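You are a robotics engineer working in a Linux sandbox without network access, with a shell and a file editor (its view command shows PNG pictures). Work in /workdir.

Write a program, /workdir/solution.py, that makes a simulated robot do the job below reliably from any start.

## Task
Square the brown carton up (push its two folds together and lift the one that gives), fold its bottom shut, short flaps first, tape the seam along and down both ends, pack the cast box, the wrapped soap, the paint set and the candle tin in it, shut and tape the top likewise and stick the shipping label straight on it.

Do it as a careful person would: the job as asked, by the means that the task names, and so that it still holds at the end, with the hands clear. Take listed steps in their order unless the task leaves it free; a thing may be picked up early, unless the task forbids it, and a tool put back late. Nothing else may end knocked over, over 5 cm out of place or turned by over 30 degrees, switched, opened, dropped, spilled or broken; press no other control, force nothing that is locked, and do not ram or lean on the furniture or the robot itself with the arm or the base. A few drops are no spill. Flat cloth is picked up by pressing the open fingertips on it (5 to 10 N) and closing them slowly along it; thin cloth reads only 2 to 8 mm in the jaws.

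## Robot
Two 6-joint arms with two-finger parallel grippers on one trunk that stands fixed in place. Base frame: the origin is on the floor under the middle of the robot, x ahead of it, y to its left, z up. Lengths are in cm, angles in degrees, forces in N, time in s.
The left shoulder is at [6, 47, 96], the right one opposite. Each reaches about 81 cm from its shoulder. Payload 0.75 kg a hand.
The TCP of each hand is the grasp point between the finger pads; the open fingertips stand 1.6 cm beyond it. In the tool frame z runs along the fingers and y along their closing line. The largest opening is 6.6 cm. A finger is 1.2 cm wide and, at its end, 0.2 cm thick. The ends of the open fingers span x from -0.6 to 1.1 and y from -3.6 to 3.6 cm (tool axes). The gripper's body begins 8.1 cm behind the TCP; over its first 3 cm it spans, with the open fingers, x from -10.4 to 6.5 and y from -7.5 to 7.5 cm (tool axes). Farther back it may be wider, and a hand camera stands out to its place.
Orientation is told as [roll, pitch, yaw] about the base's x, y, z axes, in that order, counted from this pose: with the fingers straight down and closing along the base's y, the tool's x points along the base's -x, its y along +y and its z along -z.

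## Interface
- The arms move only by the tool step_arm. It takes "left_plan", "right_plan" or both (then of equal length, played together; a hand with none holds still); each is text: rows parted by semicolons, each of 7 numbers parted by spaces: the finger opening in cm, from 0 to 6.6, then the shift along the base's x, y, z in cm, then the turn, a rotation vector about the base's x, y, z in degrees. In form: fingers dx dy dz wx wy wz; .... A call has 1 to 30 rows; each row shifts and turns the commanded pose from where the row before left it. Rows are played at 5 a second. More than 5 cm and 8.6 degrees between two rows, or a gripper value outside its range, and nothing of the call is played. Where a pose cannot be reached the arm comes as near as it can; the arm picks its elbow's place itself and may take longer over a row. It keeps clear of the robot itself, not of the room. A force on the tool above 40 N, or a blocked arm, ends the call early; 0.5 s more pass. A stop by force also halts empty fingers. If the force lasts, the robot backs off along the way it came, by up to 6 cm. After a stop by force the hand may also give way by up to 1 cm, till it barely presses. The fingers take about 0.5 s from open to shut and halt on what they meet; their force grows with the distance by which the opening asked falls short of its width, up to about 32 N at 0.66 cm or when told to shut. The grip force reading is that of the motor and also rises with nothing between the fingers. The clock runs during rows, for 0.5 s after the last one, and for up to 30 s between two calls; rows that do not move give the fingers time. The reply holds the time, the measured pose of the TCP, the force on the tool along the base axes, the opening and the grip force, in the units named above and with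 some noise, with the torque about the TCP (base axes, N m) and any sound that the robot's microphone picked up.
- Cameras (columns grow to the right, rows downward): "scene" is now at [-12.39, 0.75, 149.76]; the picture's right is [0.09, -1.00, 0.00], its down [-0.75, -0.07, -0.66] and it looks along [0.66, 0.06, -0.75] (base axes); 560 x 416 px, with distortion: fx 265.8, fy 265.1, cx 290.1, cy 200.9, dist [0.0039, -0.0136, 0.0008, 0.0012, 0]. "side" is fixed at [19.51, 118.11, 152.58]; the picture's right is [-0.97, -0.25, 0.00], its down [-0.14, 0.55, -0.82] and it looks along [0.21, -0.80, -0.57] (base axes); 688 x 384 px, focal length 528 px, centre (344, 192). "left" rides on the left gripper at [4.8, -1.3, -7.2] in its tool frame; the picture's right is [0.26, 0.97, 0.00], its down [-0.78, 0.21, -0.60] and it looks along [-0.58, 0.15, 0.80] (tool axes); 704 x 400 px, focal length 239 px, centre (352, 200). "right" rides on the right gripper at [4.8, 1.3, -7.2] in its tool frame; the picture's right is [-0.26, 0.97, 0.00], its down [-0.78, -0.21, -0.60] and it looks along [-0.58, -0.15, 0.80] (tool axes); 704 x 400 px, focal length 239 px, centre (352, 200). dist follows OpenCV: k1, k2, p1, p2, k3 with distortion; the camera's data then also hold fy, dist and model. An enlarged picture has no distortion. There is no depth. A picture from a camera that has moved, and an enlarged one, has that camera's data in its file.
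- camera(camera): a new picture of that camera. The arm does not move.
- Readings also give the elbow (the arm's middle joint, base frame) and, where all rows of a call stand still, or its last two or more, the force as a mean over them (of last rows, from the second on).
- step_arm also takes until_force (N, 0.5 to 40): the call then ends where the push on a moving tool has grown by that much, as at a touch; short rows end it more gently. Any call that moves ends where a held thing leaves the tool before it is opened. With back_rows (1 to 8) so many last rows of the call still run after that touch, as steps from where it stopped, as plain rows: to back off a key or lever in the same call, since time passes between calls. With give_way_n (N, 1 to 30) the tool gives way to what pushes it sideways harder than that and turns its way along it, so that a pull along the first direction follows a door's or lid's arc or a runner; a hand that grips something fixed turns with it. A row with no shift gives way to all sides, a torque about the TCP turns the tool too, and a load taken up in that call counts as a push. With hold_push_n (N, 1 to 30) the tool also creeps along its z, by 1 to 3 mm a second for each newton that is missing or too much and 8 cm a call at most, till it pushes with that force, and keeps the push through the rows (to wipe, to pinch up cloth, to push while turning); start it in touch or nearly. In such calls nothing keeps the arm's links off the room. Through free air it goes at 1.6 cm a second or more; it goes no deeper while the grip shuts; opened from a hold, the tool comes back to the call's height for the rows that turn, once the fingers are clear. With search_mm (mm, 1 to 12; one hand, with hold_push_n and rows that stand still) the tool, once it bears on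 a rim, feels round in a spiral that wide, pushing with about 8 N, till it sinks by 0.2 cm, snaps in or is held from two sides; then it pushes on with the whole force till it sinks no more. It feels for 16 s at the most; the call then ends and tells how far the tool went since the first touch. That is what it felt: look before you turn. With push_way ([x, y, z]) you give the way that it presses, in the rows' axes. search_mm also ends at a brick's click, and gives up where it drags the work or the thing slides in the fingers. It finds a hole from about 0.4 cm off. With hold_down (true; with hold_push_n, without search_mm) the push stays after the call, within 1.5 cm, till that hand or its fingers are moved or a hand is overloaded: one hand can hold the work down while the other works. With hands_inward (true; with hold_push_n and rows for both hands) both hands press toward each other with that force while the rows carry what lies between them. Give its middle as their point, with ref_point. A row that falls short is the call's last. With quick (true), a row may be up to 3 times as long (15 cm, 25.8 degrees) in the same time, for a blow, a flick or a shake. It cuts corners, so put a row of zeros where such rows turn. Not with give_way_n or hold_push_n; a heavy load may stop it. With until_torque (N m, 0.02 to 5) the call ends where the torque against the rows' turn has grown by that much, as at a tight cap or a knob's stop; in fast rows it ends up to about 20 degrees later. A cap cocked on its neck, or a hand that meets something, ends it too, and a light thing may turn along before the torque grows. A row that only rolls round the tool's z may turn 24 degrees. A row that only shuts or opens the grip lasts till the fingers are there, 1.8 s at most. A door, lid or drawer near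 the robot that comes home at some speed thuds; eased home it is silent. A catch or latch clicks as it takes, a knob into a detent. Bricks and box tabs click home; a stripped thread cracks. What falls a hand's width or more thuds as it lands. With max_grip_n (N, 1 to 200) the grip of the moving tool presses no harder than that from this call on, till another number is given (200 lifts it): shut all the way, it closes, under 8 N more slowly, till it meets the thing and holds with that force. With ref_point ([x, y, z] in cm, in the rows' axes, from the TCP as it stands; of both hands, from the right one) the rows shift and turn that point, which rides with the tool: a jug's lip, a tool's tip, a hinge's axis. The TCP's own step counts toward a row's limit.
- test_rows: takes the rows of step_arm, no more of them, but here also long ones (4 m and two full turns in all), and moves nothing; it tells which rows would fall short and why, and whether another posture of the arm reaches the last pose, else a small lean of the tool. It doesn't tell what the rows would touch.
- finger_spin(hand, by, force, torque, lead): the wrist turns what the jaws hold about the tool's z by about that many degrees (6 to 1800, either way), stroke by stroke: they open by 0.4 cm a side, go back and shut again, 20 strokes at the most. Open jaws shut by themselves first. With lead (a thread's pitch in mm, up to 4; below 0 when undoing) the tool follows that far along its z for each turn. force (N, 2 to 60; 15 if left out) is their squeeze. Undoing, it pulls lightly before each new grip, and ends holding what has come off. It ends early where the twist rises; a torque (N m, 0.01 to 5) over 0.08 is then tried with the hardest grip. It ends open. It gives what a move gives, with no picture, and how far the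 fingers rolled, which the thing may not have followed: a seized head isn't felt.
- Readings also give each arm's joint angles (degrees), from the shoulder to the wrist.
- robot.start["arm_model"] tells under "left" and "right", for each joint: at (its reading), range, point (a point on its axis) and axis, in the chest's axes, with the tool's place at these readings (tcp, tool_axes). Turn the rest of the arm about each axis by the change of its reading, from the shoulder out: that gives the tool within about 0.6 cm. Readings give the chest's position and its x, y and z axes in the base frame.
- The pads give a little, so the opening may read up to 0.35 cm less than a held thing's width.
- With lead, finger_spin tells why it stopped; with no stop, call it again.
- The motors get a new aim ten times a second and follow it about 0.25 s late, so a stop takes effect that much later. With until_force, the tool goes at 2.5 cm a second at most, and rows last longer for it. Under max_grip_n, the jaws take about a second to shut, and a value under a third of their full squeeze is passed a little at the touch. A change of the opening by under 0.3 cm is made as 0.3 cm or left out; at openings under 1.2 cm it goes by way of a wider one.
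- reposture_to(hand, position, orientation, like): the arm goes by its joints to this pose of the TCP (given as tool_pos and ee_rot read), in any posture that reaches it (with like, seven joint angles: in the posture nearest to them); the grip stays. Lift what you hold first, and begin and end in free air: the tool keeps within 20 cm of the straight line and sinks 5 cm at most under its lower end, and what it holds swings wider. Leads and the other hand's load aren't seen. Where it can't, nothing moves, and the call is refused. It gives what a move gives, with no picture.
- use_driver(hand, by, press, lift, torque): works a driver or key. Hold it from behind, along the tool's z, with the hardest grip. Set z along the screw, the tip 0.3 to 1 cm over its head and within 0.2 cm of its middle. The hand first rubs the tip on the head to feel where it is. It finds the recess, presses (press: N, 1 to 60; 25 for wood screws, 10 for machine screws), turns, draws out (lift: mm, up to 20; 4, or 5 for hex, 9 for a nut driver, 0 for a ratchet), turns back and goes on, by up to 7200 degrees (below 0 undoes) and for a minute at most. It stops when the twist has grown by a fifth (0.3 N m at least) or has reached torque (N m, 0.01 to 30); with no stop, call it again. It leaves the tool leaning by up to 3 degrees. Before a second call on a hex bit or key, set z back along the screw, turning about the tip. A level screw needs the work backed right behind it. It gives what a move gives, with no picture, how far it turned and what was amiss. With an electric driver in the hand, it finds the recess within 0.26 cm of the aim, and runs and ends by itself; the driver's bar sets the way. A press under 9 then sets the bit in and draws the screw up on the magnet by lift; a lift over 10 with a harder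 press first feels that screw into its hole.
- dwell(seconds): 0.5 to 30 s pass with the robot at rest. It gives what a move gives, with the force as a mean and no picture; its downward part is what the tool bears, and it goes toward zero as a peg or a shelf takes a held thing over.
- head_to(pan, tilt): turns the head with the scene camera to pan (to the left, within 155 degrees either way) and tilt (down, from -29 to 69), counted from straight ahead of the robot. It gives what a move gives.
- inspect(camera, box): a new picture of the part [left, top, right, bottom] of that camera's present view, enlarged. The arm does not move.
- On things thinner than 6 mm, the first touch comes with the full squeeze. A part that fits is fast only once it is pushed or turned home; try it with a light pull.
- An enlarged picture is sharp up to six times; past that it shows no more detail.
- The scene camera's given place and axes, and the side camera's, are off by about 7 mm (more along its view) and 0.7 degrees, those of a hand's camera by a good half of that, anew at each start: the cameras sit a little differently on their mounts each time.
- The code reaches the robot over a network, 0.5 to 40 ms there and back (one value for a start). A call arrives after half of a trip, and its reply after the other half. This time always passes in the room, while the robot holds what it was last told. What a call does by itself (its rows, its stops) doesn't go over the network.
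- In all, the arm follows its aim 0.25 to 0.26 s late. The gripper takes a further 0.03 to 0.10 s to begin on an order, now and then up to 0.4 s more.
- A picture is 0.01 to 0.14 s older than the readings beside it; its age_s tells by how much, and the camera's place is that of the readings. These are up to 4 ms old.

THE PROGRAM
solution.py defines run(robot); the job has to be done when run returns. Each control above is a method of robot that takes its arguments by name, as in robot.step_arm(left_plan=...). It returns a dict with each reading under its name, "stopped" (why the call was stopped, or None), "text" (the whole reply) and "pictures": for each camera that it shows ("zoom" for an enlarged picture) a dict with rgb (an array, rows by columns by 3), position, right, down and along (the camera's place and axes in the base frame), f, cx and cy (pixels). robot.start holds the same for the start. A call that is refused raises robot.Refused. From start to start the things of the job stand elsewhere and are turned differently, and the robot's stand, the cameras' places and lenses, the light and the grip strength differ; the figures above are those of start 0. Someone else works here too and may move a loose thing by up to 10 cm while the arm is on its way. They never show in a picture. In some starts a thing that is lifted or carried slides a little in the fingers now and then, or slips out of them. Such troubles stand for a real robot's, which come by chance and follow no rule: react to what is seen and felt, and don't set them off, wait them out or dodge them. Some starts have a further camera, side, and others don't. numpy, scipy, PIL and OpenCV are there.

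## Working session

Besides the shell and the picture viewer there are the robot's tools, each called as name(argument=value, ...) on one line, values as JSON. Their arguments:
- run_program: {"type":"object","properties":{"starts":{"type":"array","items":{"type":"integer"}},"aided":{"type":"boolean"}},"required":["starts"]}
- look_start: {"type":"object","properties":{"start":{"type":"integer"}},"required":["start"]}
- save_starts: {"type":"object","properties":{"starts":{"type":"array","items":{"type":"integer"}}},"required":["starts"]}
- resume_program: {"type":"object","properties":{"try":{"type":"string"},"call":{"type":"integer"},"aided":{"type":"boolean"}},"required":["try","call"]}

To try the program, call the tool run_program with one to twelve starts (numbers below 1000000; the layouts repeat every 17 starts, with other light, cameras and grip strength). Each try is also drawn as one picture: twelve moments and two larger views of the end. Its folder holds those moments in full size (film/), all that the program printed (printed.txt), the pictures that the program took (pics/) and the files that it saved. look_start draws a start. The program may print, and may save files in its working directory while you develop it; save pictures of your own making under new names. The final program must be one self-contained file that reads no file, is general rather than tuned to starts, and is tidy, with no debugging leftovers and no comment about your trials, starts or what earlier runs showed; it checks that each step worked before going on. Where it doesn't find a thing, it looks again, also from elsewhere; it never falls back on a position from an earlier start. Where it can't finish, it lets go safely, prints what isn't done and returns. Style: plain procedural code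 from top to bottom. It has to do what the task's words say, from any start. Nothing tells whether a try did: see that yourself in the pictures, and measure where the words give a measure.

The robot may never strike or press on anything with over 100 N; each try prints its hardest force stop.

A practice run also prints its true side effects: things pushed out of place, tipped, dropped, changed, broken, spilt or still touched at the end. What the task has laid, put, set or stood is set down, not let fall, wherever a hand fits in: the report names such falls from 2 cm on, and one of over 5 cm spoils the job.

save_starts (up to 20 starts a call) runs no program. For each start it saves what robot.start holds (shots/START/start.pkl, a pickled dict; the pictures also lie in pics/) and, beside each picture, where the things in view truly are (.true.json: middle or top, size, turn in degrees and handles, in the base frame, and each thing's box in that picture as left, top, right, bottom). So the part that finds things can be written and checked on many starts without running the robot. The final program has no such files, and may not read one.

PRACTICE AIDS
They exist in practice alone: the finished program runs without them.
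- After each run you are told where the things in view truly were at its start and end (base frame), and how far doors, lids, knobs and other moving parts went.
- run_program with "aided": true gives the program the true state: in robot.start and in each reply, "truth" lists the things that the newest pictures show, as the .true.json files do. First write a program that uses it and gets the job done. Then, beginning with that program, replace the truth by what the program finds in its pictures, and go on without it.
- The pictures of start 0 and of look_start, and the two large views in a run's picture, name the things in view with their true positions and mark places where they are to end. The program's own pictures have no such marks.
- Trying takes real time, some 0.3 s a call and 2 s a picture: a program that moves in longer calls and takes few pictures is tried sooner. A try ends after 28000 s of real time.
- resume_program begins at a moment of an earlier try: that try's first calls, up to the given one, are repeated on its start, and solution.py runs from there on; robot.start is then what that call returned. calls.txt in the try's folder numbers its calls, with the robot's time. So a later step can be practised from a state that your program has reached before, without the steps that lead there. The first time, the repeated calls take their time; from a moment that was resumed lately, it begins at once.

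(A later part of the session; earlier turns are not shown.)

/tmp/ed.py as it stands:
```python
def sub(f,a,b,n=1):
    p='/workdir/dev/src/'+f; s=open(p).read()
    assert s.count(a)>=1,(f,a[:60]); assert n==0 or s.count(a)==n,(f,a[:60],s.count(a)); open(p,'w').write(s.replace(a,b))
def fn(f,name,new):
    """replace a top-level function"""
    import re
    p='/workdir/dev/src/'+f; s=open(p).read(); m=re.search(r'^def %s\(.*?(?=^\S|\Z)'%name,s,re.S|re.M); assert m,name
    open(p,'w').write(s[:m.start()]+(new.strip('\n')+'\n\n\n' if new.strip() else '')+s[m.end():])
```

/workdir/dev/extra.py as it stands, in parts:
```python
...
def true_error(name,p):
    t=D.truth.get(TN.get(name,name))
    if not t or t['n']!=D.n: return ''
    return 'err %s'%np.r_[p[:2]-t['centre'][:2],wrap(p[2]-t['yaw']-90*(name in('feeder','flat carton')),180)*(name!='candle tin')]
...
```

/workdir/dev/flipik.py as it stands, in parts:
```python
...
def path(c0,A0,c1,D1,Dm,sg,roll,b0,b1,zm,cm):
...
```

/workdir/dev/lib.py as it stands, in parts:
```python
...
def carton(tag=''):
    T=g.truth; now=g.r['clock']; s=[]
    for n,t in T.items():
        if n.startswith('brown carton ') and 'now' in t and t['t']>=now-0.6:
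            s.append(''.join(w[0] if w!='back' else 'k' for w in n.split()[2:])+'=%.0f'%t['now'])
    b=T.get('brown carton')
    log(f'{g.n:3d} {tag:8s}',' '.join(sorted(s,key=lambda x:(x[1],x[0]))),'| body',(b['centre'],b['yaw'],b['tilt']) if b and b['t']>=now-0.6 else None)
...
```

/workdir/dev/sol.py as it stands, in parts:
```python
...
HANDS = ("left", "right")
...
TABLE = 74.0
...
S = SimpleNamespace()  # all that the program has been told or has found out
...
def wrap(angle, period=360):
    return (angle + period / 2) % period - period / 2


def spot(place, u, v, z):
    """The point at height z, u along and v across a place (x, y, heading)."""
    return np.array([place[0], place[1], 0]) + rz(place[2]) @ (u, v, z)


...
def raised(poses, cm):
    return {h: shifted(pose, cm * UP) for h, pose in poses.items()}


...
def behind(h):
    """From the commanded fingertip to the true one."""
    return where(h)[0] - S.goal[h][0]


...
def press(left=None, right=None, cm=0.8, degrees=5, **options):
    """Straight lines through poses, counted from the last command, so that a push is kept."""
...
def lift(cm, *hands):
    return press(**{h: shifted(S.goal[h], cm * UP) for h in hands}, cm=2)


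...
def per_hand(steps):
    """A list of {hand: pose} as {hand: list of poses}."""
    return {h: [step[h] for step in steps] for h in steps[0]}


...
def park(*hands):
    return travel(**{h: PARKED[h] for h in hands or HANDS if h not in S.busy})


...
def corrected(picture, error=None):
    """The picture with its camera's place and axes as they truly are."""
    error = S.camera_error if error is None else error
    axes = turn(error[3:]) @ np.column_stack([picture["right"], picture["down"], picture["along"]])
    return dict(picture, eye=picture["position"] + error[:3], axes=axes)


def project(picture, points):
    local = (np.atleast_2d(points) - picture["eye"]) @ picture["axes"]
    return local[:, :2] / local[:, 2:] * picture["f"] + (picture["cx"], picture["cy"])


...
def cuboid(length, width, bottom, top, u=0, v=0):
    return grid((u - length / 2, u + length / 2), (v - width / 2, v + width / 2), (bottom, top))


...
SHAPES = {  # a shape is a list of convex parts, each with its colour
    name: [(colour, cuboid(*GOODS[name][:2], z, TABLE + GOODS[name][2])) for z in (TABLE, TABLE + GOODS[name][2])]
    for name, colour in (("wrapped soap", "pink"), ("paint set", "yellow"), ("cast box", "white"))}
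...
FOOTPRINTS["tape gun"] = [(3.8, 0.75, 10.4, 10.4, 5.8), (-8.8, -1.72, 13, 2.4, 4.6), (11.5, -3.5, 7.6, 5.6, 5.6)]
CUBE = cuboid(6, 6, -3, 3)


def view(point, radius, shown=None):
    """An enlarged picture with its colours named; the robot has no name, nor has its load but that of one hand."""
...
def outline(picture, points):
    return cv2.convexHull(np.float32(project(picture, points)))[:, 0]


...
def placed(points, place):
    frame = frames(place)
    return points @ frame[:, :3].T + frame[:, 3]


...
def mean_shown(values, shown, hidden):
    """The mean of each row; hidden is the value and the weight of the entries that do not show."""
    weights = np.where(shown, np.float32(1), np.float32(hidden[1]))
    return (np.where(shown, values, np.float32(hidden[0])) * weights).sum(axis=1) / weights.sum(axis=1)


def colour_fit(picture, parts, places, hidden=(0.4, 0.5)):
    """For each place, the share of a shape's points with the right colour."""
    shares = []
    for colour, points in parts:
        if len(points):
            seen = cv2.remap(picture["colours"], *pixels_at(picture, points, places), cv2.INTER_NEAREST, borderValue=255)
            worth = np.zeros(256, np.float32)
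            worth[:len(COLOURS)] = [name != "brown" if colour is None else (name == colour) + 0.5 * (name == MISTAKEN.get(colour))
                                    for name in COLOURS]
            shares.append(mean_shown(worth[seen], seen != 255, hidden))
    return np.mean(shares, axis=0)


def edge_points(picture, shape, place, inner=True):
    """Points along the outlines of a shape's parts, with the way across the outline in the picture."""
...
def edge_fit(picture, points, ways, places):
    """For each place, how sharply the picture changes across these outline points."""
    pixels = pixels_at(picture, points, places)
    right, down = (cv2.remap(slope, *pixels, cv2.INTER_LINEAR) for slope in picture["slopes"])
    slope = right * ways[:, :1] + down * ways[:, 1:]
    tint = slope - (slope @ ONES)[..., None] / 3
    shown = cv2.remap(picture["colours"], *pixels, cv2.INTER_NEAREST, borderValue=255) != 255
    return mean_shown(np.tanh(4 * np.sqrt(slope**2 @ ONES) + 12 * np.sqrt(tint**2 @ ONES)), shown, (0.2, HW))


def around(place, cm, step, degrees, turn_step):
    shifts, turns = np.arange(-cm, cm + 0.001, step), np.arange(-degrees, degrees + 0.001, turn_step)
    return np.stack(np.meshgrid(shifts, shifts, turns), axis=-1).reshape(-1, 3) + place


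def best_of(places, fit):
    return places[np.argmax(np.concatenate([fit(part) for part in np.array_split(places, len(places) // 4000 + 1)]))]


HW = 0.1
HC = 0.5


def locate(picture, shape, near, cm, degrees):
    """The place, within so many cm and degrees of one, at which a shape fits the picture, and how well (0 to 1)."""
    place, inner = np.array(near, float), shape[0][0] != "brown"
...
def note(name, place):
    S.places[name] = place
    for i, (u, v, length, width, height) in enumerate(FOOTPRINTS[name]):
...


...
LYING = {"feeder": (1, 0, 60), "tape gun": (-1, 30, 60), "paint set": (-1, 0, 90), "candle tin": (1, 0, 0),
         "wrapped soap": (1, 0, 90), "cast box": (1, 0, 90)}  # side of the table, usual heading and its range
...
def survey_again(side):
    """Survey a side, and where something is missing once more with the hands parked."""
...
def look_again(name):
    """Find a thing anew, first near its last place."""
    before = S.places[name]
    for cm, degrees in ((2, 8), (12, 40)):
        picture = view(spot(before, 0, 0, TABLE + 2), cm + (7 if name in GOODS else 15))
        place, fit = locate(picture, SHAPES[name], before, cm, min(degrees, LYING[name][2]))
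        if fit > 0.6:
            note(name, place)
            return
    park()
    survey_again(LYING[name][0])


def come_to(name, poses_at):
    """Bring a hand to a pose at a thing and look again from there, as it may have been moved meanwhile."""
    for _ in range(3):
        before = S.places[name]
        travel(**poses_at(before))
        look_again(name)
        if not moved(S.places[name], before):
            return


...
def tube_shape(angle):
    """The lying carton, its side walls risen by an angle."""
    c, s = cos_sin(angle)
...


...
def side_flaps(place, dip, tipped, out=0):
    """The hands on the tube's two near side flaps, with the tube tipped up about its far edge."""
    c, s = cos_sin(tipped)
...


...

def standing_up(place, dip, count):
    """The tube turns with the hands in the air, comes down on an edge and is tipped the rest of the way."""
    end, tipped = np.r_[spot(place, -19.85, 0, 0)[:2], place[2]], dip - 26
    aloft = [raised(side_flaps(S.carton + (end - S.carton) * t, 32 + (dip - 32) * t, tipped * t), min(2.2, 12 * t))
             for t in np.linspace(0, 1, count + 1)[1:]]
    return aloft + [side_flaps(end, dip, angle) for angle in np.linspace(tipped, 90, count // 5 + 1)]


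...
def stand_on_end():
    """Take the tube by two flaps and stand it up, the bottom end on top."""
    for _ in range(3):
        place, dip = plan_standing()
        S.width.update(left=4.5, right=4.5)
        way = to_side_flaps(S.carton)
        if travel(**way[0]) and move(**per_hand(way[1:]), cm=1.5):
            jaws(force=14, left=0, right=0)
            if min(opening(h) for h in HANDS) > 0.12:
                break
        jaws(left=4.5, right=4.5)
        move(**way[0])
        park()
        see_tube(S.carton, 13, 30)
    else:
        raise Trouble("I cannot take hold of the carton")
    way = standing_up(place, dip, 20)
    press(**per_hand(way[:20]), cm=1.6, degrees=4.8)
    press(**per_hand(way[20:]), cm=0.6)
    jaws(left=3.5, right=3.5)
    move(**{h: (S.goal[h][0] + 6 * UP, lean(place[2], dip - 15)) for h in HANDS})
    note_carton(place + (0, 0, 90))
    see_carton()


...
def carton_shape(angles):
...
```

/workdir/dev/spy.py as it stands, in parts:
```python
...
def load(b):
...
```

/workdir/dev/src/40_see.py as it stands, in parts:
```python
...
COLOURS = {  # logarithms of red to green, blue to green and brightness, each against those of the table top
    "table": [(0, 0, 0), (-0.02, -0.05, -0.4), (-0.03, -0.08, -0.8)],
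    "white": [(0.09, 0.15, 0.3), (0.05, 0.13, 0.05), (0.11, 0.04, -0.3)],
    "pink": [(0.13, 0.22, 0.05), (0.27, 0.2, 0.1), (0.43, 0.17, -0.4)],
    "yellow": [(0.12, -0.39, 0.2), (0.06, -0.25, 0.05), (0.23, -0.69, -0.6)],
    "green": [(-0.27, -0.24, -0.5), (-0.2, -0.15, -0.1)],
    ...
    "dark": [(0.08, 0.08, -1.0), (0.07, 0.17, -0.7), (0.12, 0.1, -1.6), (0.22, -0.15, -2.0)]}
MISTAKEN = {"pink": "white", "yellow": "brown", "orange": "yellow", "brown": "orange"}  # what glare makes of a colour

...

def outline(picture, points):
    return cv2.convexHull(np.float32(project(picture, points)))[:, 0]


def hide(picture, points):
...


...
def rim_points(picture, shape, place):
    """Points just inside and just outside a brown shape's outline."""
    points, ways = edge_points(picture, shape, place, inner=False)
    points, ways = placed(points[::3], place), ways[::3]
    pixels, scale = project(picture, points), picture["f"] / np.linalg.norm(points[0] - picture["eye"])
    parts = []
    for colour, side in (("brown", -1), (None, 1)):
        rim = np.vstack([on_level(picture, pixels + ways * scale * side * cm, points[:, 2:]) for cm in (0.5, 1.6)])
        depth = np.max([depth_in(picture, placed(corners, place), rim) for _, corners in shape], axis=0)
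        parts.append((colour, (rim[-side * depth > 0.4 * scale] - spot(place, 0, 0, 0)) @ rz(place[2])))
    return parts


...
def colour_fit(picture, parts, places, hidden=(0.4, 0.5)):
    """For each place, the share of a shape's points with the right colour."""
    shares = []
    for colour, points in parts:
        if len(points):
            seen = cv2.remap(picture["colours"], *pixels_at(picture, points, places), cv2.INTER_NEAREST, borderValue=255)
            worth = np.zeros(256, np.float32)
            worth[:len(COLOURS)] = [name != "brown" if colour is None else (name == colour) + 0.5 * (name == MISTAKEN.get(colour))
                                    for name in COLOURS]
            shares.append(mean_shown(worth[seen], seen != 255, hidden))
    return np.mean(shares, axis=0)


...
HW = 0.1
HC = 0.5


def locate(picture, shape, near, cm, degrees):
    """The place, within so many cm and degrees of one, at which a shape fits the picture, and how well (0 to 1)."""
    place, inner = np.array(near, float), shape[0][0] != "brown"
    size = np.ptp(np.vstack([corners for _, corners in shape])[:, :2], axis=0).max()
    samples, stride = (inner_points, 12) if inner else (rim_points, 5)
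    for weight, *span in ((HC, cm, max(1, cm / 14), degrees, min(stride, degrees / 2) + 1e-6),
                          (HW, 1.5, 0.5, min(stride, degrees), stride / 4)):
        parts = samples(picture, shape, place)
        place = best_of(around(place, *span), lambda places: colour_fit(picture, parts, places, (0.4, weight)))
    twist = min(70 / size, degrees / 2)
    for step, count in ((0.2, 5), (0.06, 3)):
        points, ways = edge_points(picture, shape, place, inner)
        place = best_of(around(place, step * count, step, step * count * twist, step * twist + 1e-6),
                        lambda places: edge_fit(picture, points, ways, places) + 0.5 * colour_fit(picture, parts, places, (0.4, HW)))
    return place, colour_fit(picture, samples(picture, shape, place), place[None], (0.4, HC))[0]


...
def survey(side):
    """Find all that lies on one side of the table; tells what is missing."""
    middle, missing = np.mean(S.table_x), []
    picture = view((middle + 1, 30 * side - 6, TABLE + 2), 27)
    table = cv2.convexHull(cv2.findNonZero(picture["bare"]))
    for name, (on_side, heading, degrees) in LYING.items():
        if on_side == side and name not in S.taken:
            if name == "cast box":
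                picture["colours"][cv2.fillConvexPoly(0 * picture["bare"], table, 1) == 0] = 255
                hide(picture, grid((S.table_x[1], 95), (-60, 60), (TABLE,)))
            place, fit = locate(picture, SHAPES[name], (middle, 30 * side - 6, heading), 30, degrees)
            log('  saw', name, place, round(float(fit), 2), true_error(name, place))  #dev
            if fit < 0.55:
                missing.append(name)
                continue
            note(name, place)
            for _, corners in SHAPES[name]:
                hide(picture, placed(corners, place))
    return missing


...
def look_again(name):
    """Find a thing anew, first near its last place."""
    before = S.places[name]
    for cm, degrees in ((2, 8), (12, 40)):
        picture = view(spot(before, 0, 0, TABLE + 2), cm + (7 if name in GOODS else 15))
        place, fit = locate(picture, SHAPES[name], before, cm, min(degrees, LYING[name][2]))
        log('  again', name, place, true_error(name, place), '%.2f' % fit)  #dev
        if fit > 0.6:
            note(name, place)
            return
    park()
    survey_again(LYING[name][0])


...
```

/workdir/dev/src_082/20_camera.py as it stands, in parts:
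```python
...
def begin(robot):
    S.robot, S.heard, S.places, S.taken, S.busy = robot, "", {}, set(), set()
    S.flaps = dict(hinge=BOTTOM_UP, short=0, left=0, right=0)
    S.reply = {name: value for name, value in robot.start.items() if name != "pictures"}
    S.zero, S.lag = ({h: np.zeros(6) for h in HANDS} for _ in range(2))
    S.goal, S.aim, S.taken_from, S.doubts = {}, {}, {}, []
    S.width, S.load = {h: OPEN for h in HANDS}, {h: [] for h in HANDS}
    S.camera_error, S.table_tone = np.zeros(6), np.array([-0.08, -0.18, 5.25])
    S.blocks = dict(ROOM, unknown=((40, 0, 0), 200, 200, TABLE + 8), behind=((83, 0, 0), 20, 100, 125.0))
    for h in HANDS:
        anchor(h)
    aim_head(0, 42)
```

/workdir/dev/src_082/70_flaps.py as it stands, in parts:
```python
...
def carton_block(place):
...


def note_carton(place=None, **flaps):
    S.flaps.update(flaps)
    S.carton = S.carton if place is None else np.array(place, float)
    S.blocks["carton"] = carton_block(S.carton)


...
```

```bash
cd /workdir; cat > dev/reg.py <<'E'
"""offline regression of the vision on saved pictures"""
import sys,glob,pickle,types; sys.path.insert(0,'/workdir/dev')
import sol; from sol import *; import spy; from spy import load,D
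np.set_printoptions(precision=1,suppress=True,linewidth=190)
G=vars(sol); G.update(D=D,log=lambda *a:None); exec(open('/workdir/dev/extra.py').read(),G)
def restore(f):
    c=load(f); vars(S).update(c['S']); D.truth=c['truth']; D.n=c['n']
    pic={k:v for k,v in c.items() if k not in('truth','S','n')}
    sol.zoom=lambda *a:corrected(pic)
    return c
true_carton=G['true_carton']; true_error=G['true_error']
E
cat > /tmp/r1.py <<'E'
from reg import *
rng=np.random.default_rng(0); SET=[(1,1),(0.5,0.1),(0.3,0.05)]
kind=sys.argv[1]; R=[]
for f in sorted(glob.glob('/workdir/runs/08[12]*/my/*%s.png'%kind)):
    c=restore(f); pic=view((0,0,0),1); T=D.truth; row=[]
    if kind=='see_tube':
        t=T.get('brown carton'); lw=[v['now'] for n,v in T.items() if n.endswith('left wall') and 'now' in v]
        if not t or t['n']!=D.n or t['tilt']>5: continue
        ang=max(2,lw[0]) if lw else 2; tr=np.r_[t['centre'][:2],wrap(t['yaw']+90,180)]; shape=tube_shape(ang); args=(13,30)
    elif kind=='look_again':
        if not S.places: continue
        name=min(S.places,key=lambda n:np.linalg.norm(project(pic,spot(S.places[n],0,0,76))[0]-(280,207)))
        t=T.get(G['TN'].get(name,name))
        if not t or t['n']!=D.n: continue
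        tr=np.r_[t['centre'][:2],t['yaw']+90*(name=='feeder')]; tr[2]=S.places[name][2]+wrap(tr[2]-S.places[name][2],180)*(name!='candle tin'); shape=SHAPES[name]; args=(2,min(8,LYING[name][2]))
    else:
        tr=true_carton()
        if tr is None or abs(T['brown carton']['tilt']-90)>3: continue
        tr[2]=S.carton[2]+wrap(tr[2]-S.carton[2],180); shape=carton_shape(S.flaps); args=(11,15) if kind=='find_carton' else (3,8)
    near=tr+rng.uniform(-1,1,3)*(min(args[0]/2,4),min(args[0]/2,4),args[1]/3)
    for sol.HC,sol.HW in SET:
        p,fit=locate(pic,shape,near,*args); row.append(np.r_[p-tr,fit])
    R.append((f[14:],np.array(row)))
runs={}
for f,r in R: runs.setdefault(f.split('/')[0],[]).append(r[0,:2])
bias={k:np.median(v,axis=0) if len(v)>3 else np.zeros(2) for k,v in runs.items()}
E=np.array([np.c_[np.hypot(*(r[:,:2]-bias[f.split('/')[0]]).T),abs(r[:,2]),r[:,3]] for f,r in R])
print(kind,len(R))
for i,s in enumerate(SET): print(s,'pos 50/90/97: %.2f %.2f %.2f'%tuple(np.percentile(E[:,i,0],[50,90,97])),'yaw %.1f %.1f %.1f'%tuple(np.percentile(E[:,i,1],[50,90,97])),'fit min/5/50 %.2f %.2f %.2f'%tuple(np.percentile(E[:,i,2],[0,5,50])))
k=0
for (f,r),e in zip(R,E):
    if (e[:,0].max()>1.2 or e[:,1].max()>5) and k<12: k+=1; print(f[:24],*['%.1f/%.0f/%.2f'%tuple(x) for x in e])
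E
cd dev; (python3 /tmp/r1.py see_tube; python3 /tmp/r1.py look_again) > /tmp/o1 2>&1 & cd /workdir/dev; cp /tmp/r1.py /tmp/r1b.py; sed -i '1i import sys; sys.path.insert(0,"/workdir/dev")' /tmp/r1.py; (python3 /tmp/r1.py find_carton; python3 /tmp/r1.py see_carton) > /tmp/o2 2>&1; wait; (python3 /tmp/r1.py see_tube; python3 /tmp/r1.py look_again) > /tmp/o1 2>&1; cat /tmp/o1 /tmp/o2
```

```text
see_tube 66
(1, 1) pos 50/90/97: 0.15 0.61 1.16 yaw 0.6 1.4 2.3 fit min/5/50 0.77 0.79 0.95
(0.5, 0.1) pos 50/90/97: 0.16 0.56 0.88 yaw 0.5 1.3 2.3 fit min/5/50 0.84 0.86 0.95
(0.3, 0.05) pos 50/90/97: 0.16 0.56 0.88 yaw 0.5 1.3 2.3 fit min/5/50 0.84 0.87 0.96
082_start191/my/071_z_vi 1.6/1/0.79 0.2/0/0.86 0.2/0/0.90
082_start191/my/099_z_vi 1.6/2/0.85 0.1/0/0.88 0.1/0/0.90
look_again 60
(1, 1) pos 50/90/97: 0.14 0.54 0.84 yaw 0.6 8.7 9.9 fit min/5/50 0.51 0.55 0.92
(0.5, 0.1) pos 50/90/97: 0.16 0.74 0.96 yaw 0.6 8.6 11.9 fit min/5/50 0.55 0.58 0.93
(0.3, 0.05) pos 50/90/97: 0.17 0.76 1.09 yaw 0.6 8.7 11.9 fit min/5/50 0.59 0.61 0.93
082_start187/my/275_z_vi 0.6/12/0.65 0.6/12/0.65 0.6/12/0.65
082_start187/my/277_z_vi 0.2/9/0.61 0.2/9/0.62 0.2/9/0.62
082_start187/my/288_z_vi 0.9/9/0.61 0.9/9/0.61 0.9/9/0.61
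082_start187/my/297_z_vi 0.4/6/0.58 0.4/6/0.58 0.6/6/0.64
082_start187/my/306_z_vi 0.5/9/0.61 0.5/9/0.61 0.5/9/0.61
082_start197/my/360_z_vi 0.4/10/0.59 1.1/9/0.63 1.1/9/0.70
082_start197/my/371_z_vi 0.1/5/0.54 0.1/1/0.55 1.1/11/0.68
082_start197/my/372_z_vi 0.4/10/0.58 0.4/8/0.69 0.4/9/0.71
082_start197/my/384_z_vi 0.1/5/0.59 0.9/15/0.64 0.9/15/0.71
082_start197/my/395_z_vi 0.1/1/0.51 0.7/12/0.58 0.7/12/0.63
082_start197/my/396_z_vi 0.5/11/0.58 0.0/1/0.56 0.0/1/0.59
find_carton 205
(1, 1) pos 50/90/97: 0.56 2.55 3.22 yaw 0.7 2.0 3.7 fit min/5/50 0.61 0.68 0.87
(0.5, 0.1) pos 50/90/97: 0.54 2.50 3.24 yaw 0.8 2.0 3.8 fit min/5/50 0.66 0.75 0.89
(0.3, 0.05) pos 50/90/97: 0.54 2.67 3.24 yaw 0.8 2.0 3.8 fit min/5/50 0.66 0.77 0.90
081_start171/my/074_z_vi 2.0/2/0.93 2.0/2/0.95 2.0/2/0.95
081_start171/my/075_z_vi 1.9/2/0.96 1.9/2/0.96 1.9/2/0.96
081_start171/my/077_z_vi 2.1/2/0.84 2.1/2/0.90 2.1/2/0.92
081_start171/my/095_z_vi 0.8/1/0.88 1.4/2/0.89 1.4/2/0.90
081_start171/my/096_z_vi 1.8/2/0.88 1.8/2/0.88 1.8/2/0.88
081_start171/my/097_z_vi 1.4/2/0.90 1.4/2/0.90 1.4/2/0.90
081_start171/my/099_z_vi 1.7/2/0.85 1.7/2/0.89 1.7/2/0.90
081_start171/my/106_z_vi 2.2/4/0.85 2.2/4/0.86 2.2/4/0.87
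081_start171/my/107_z_vi 2.3/4/0.85 2.3/4/0.85 2.3/4/0.85
081_start171/my/108_z_vi 2.0/3/0.86 2.0/3/0.86 2.0/3/0.86
081_start171/my/110_z_vi 1.1/1/0.67 0.6/1/0.76 2.8/3/0.78
081_start171/my/112_z_vi 2.2/4/0.86 2.2/4/0.87 2.2/4/0.87
see_carton 105
(1, 1) pos 50/90/97: 0.23 2.24 2.65 yaw 0.5 1.5 5.2 fit min/5/50 0.43 0.77 0.88
(0.5, 0.1) pos 50/90/97: 0.26 2.24 2.65 yaw 0.4 2.0 5.2 fit min/5/50 0.46 0.80 0.91
(0.3, 0.05) pos 50/90/97: 0.26 2.08 2.56 yaw 0.4 2.0 5.2 fit min/5/50 0.45 0.82 0.93
082_start187/my/067_z_vi 2.7/0/0.99 2.7/0/0.99 2.7/0/0.99
082_start187/my/076_z_vi 2.2/0/0.94 2.2/0/0.96 2.2/0/0.97
082_start187/my/077_z_vi 2.3/0/0.99 2.3/0/0.99 2.3/0/0.99
082_start187/my/087_z_vi 0.2/7/0.86 0.2/7/0.86 0.2/7/0.86
082_start187/my/103_z_vi 0.1/8/0.80 1.8/6/0.79 1.8/6/0.80
082_start187/my/104_z_vi 2.4/5/0.81 2.4/5/0.81 2.4/5/0.81
082_start187/my/105_z_vi 1.9/5/0.84 1.9/5/0.84 1.9/5/0.84
082_start187/my/112_z_vi 2.3/5/0.83 2.3/5/0.83 2.3/5/0.83
082_start187/my/113_z_vi 1.9/1/0.82 1.9/1/0.82 1.9/1/0.82
082_start187/my/114_z_vi 1.9/3/0.80 1.9/3/0.80 1.9/3/0.80
082_start187/my/123_z_vi 2.7/0/0.96 2.7/0/0.96 2.7/0/0.96
082_start187/my/173_z_vi 3.1/0/0.95 3.1/0/0.95 3.1/0/0.95
```

```bash
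cd /workdir; cat > /tmp/r2.py <<'E'
import sys; sys.path.insert(0,"/workdir/dev")
from reg import *
sol.HC,sol.HW=0.5,0.1
PAL=np.array([(0,160,0),(255,255,255),(255,150,200),(255,255,0),(0,80,0),(140,90,40),(255,128,0),(255,0,0),(60,60,60)]+[(0,0,255)]*247,np.uint8)
out=[]
for k in ('082_start187/my/275','082_start197/my/371'):
    f=glob.glob('/workdir/runs/'+k+'*.png')[0]; c=restore(f); pic=view((0,0,0),1); name='paint set'; t=D.truth[name]; print(t['centre'],t['yaw'],t['tilt'],S.places[name])
    a=pic['rgb'].copy(); cv2.polylines(a,[np.int32(outline(pic,placed(SHAPES[name][0][1],(*t['centre'][:2],t['yaw']))))],True,(255,0,0))
    out.append(np.hstack([a,PAL[pic['colours']]]))
cv2.imwrite('/workdir/v/a.png',np.vstack(out)[:,:,::-1])
E
python3 /tmp/r2.py
```

```text
[39.2, -26.5, 75.6] -86.0 0 [ 38.7 -26.4  94.1]
[22.0, -46.4, 75.6] -85.0 0 [ 21.1 -46.8 -87. ]
```

View /workdir/v/a.png

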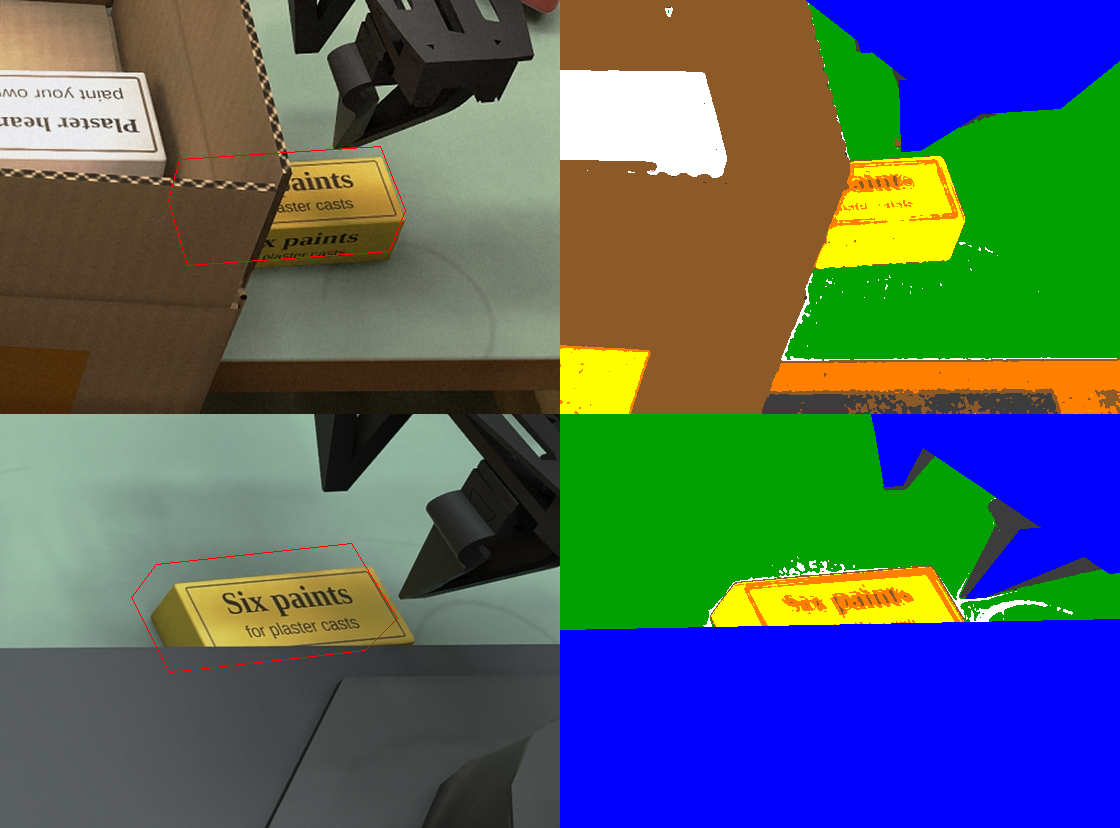

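```bash
cd /workdir; cat > /tmp/e2.py <<'E'
import sys; sys.path.insert(0,'/workdir/dev')
from ed import *
F='40_see.py'
sub(F,'''MISTAKEN = {"pink": "white", "yellow": "brown", "orange": "yellow", "brown": "orange"}  # what glare makes of a colour''',
'''MISTAKEN = {"pink": "white", "yellow": "brown orange", "orange": "yellow", "brown": "orange"}  # in glare, shade or print''')
sub(F,'''[name != "brown" if colour is None else (name == colour) + 0.5 * (name == MISTAKEN.get(colour))
                                    for name in COLOURS]''','''[name not in colour if colour.startswith("not") else (name == colour) + 0.5 * (name in MISTAKEN.get(colour, ""))
                                    for name in COLOURS]''')
sub(F,'''    """Points just inside and just outside a brown shape's outline."""''','''    """Points just inside and just outside the outline of a shape of one colour."""''')
sub(F,'''(("brown", -1), (None, 1))''','''((shape[0][0], -1), ("not " + shape[0][0], 1))''')
sub(F,'''        parts = samples(picture, shape, place)
''','''        parts = samples(picture, shape, place)
        if weight == HW and inner and len({colour for colour, _ in shape}) == 1 and RIM:
            parts += rim_points(picture, shape, place)[1:]
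''')
sub(F,'HC = 0.5\n','HC = 0.5\nRIM = 1\n')
sub(F,'''def outline(picture, points):''','''def view_things(point, radius):
    """A view in which the standing carton hides what lies behind it."""
    picture = view(point, radius)
    for _, corners in carton_shape(S.flaps) if S.standing else ():
        hide(picture, placed(corners, S.carton))
    return picture


def outline(picture, points):''')
sub(F,'picture = view((middle + 1, 30 * side - 6, TABLE + 2), 27)','picture = view_things((middle + 1, 30 * side - 6, TABLE + 2), 27)')
sub(F,'picture = view(spot(before, 0, 0, TABLE + 2)','picture = view_things(spot(before, 0, 0, TABLE + 2)')
sub('20_camera.py','S.goal, S.aim, S.taken_from, S.doubts = {}, {}, {}, []','S.goal, S.aim, S.taken_from, S.doubts, S.standing = {}, {}, {}, [], False')
sub('70_flaps.py','''    S.blocks["carton"] = carton_block(S.carton)
''','''    S.blocks["carton"], S.standing = carton_block(S.carton), True
''')
E
python3 /tmp/e2.py; ./build > /dev/null; sed -i 's/    return c$/    S.standing=getattr(S,"standing",True); return c/' dev/reg.py; sed -e 's/SET=\[.*\]/SET=[(0.5,0.1,0),(0.5,0.1,1),(0.5,0.3,1)]/; s/for sol.HC,sol.HW in SET/for sol.HC,sol.HW,sol.RIM in SET/; s/pic=view(/pic=view_things(/' /tmp/r1.py > /tmp/r3.py; python3 /tmp/r3.py look_again
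```

```text
look_again 60
(0.5, 0.1, 0) pos 50/90/97: 0.15 0.45 0.71 yaw 0.6 4.6 9.4 fit min/5/50 0.64 0.64 0.93
(0.5, 0.1, 1) pos 50/90/97: 0.11 0.45 0.71 yaw 0.6 3.8 8.6 fit min/5/50 0.64 0.64 0.93
(0.5, 0.3, 1) pos 50/90/97: 0.13 0.45 0.71 yaw 0.6 3.7 9.7 fit min/5/50 0.64 0.64 0.93
082_start187/my/275_z_vi 0.6/12/0.70 0.6/12/0.70 0.6/12/0.70
082_start187/my/277_z_vi 0.2/8/0.68 0.2/8/0.68 0.2/8/0.68
082_start187/my/279_z_vi 0.1/5/0.69 0.1/8/0.68 0.2/1/0.67
082_start187/my/288_z_vi 0.2/7/0.66 0.3/1/0.64 0.3/1/0.64
082_start187/my/306_z_vi 0.4/9/0.64 0.0/3/0.64 0.0/3/0.64
082_start187/my/308_z_vi 0.2/10/0.64 0.2/10/0.64 0.2/10/0.64
082_start197/my/372_z_vi 0.0/4/0.71 0.0/4/0.71 0.4/10/0.70
```

```bash
cd /workdir; cat > /tmp/e3.py <<'E'
import sys; sys.path.insert(0,'/workdir/dev')
from ed import *
F='40_see.py'
sub(F,'HW = 0.1\nHC = 0.5\nRIM = 1\n\n\n','')
sub(F,'shown, (0.2, HW))','shown, (0.2, 0.1))')
sub(F,'CUBE = cuboid(6, 6, -3, 3)\n','CUBE = cuboid(6, 6, -3, 3)\nDOUBTED, IGNORED = (0.4, 0.5), (0.4, 0.1)  # the value and the weight that hidden points have in a fit\n')
sub(F,'places, hidden=(0.4, 0.5)):','places, hidden=DOUBTED):')
sub(F,'"""The mean of each row; hidden is the value and the weight of the entries that do not show."""\n    ','')
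fn(F,'locate','''def colour_points(picture, shape, place):
    return (rim_points if shape[0][0] == "brown" else inner_points)(picture, shape, place)


def fit_at(picture, shape, place, hidden=DOUBTED):
    return colour_fit(picture, colour_points(picture, shape, place), place[None], hidden)[0]


def locate(picture, shape, near, cm, degrees):
    """The place, within so many cm and degrees of one, at which a shape fits the picture, and how well (0 to 1)."""
    place, inner = np.array(near, float), shape[0][0] != "brown"
    size = np.ptp(np.vstack([corners for _, corners in shape])[:, :2], axis=0).max()
    stride, parts = 12 if inner else 5, colour_points(picture, shape, place)
    place = best_of(around(place, cm, max(1, cm / 14), degrees, min(stride, degrees / 2) + 1e-6),
                    lambda places: colour_fit(picture, parts, places))
    parts = colour_points(picture, shape, place)
    if inner and len({colour for colour, _ in shape}) == 1:
        parts += rim_points(picture, shape, place)[1:]
    place = best_of(around(place, 1.5, 0.5, min(stride, degrees), stride / 4), lambda places: colour_fit(picture, parts, places, IGNORED))
    twist = min(70 / size, degrees / 2)
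    for step, count in ((0.2, 5), (0.06, 3)):
        points, ways = edge_points(picture, shape, place, inner)
        place = best_of(around(place, step * count, step, step * count * twist, step * twist + 1e-6),
                        lambda places: edge_fit(picture, points, ways, places) + 0.5 * colour_fit(picture, parts, places, IGNORED))
    return place, fit_at(picture, shape, place)
''')
sub(F,'''        if fit > 0.6:
            note(name, place)
            return
    park()
    survey_again(LYING[name][0])
''','''        if fit > 0.6:
            if fit > 0.8 or fit_at(picture, SHAPES[name], before) < fit - 0.06:  # else too little of it shows
                note(name, place)
            return
    park()
    survey_again(LYING[name][0])


def check_things():
    """Look again for each thing that does not show at its place."""
    picture = view_things((np.mean(S.table_x) - 4, -6, TABLE), 34)
    for name, place in list(S.places.items()):
        if fit_at(picture, SHAPES[name], place, hidden=(1, 1)) < 0.55:
            log('  check', name, true_error(name, place))  #dev
            look_again(name)
''')

# ---- standing up
F='60_square.py'
fn(F,'standing_up','''def standing_up(place, dip, count, lag=34):
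    """The tube turns with the hands in the air, comes down on an edge and is tipped the rest of the way."""
    end, tipped = np.r_[spot(place, -19.85, 0, 0)[:2], place[2]], dip - lag
    aloft = [raised(side_flaps(S.carton + (end - S.carton) * t, 32 + (dip - 32) * t, tipped * t), min(2.2, 12 * t))
             for t in np.linspace(0, 1, count + 1)[1:]]
    return aloft + [raised(side_flaps(end, dip, angle), 0.4 + 0.2 * max(0, angle - 90)) for angle in np.linspace(tipped, 93, count // 5 + 1)]
''')
sub(F,'''    way = standing_up(place, dip, 20)
    press(**per_hand(way[:20]), cm=1.6, degrees=4.8)
    st('aloft')  #dev
    press(**per_hand(way[20:]), cm=0.6)
    st('stood')  #dev
''','''    press(**per_hand(standing_up(place, dip, 20)[:19]), cm=1.6, degrees=4.8)
    st('aloft')  #dev
    for lag in (34, 44, 54):
        press(**per_hand(standing_up(place, dip, 20, lag)[19:]), cm=0.6)
        st('stood')  #dev
        if max(behind(h)[2] for h in HANDS) < 1.1:
            break
        lift(3, *HANDS)
''')
E
python3 /tmp/e3.py; ./build >/dev/null; python3 - <<'E'
import sys; sys.path.insert(0,'/workdir/dev')
from sol import *
np.set_printoptions(precision=2,suppress=True)
S.carton=np.array([35,0,0.])
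for s in standing_up(np.array([35,0,0.]),104,20)[18:]: print(s['left'][0])
E
```

```text
[ 29.69  11.1  101.43]
[ 30.24  11.1  101.3 ]
[30.24 11.1  99.5 ]
[32.74 11.1  99.09]
[35.19 11.1  98.42]
[37.55 11.1  97.52]
[39.82 11.1  96.98]
```

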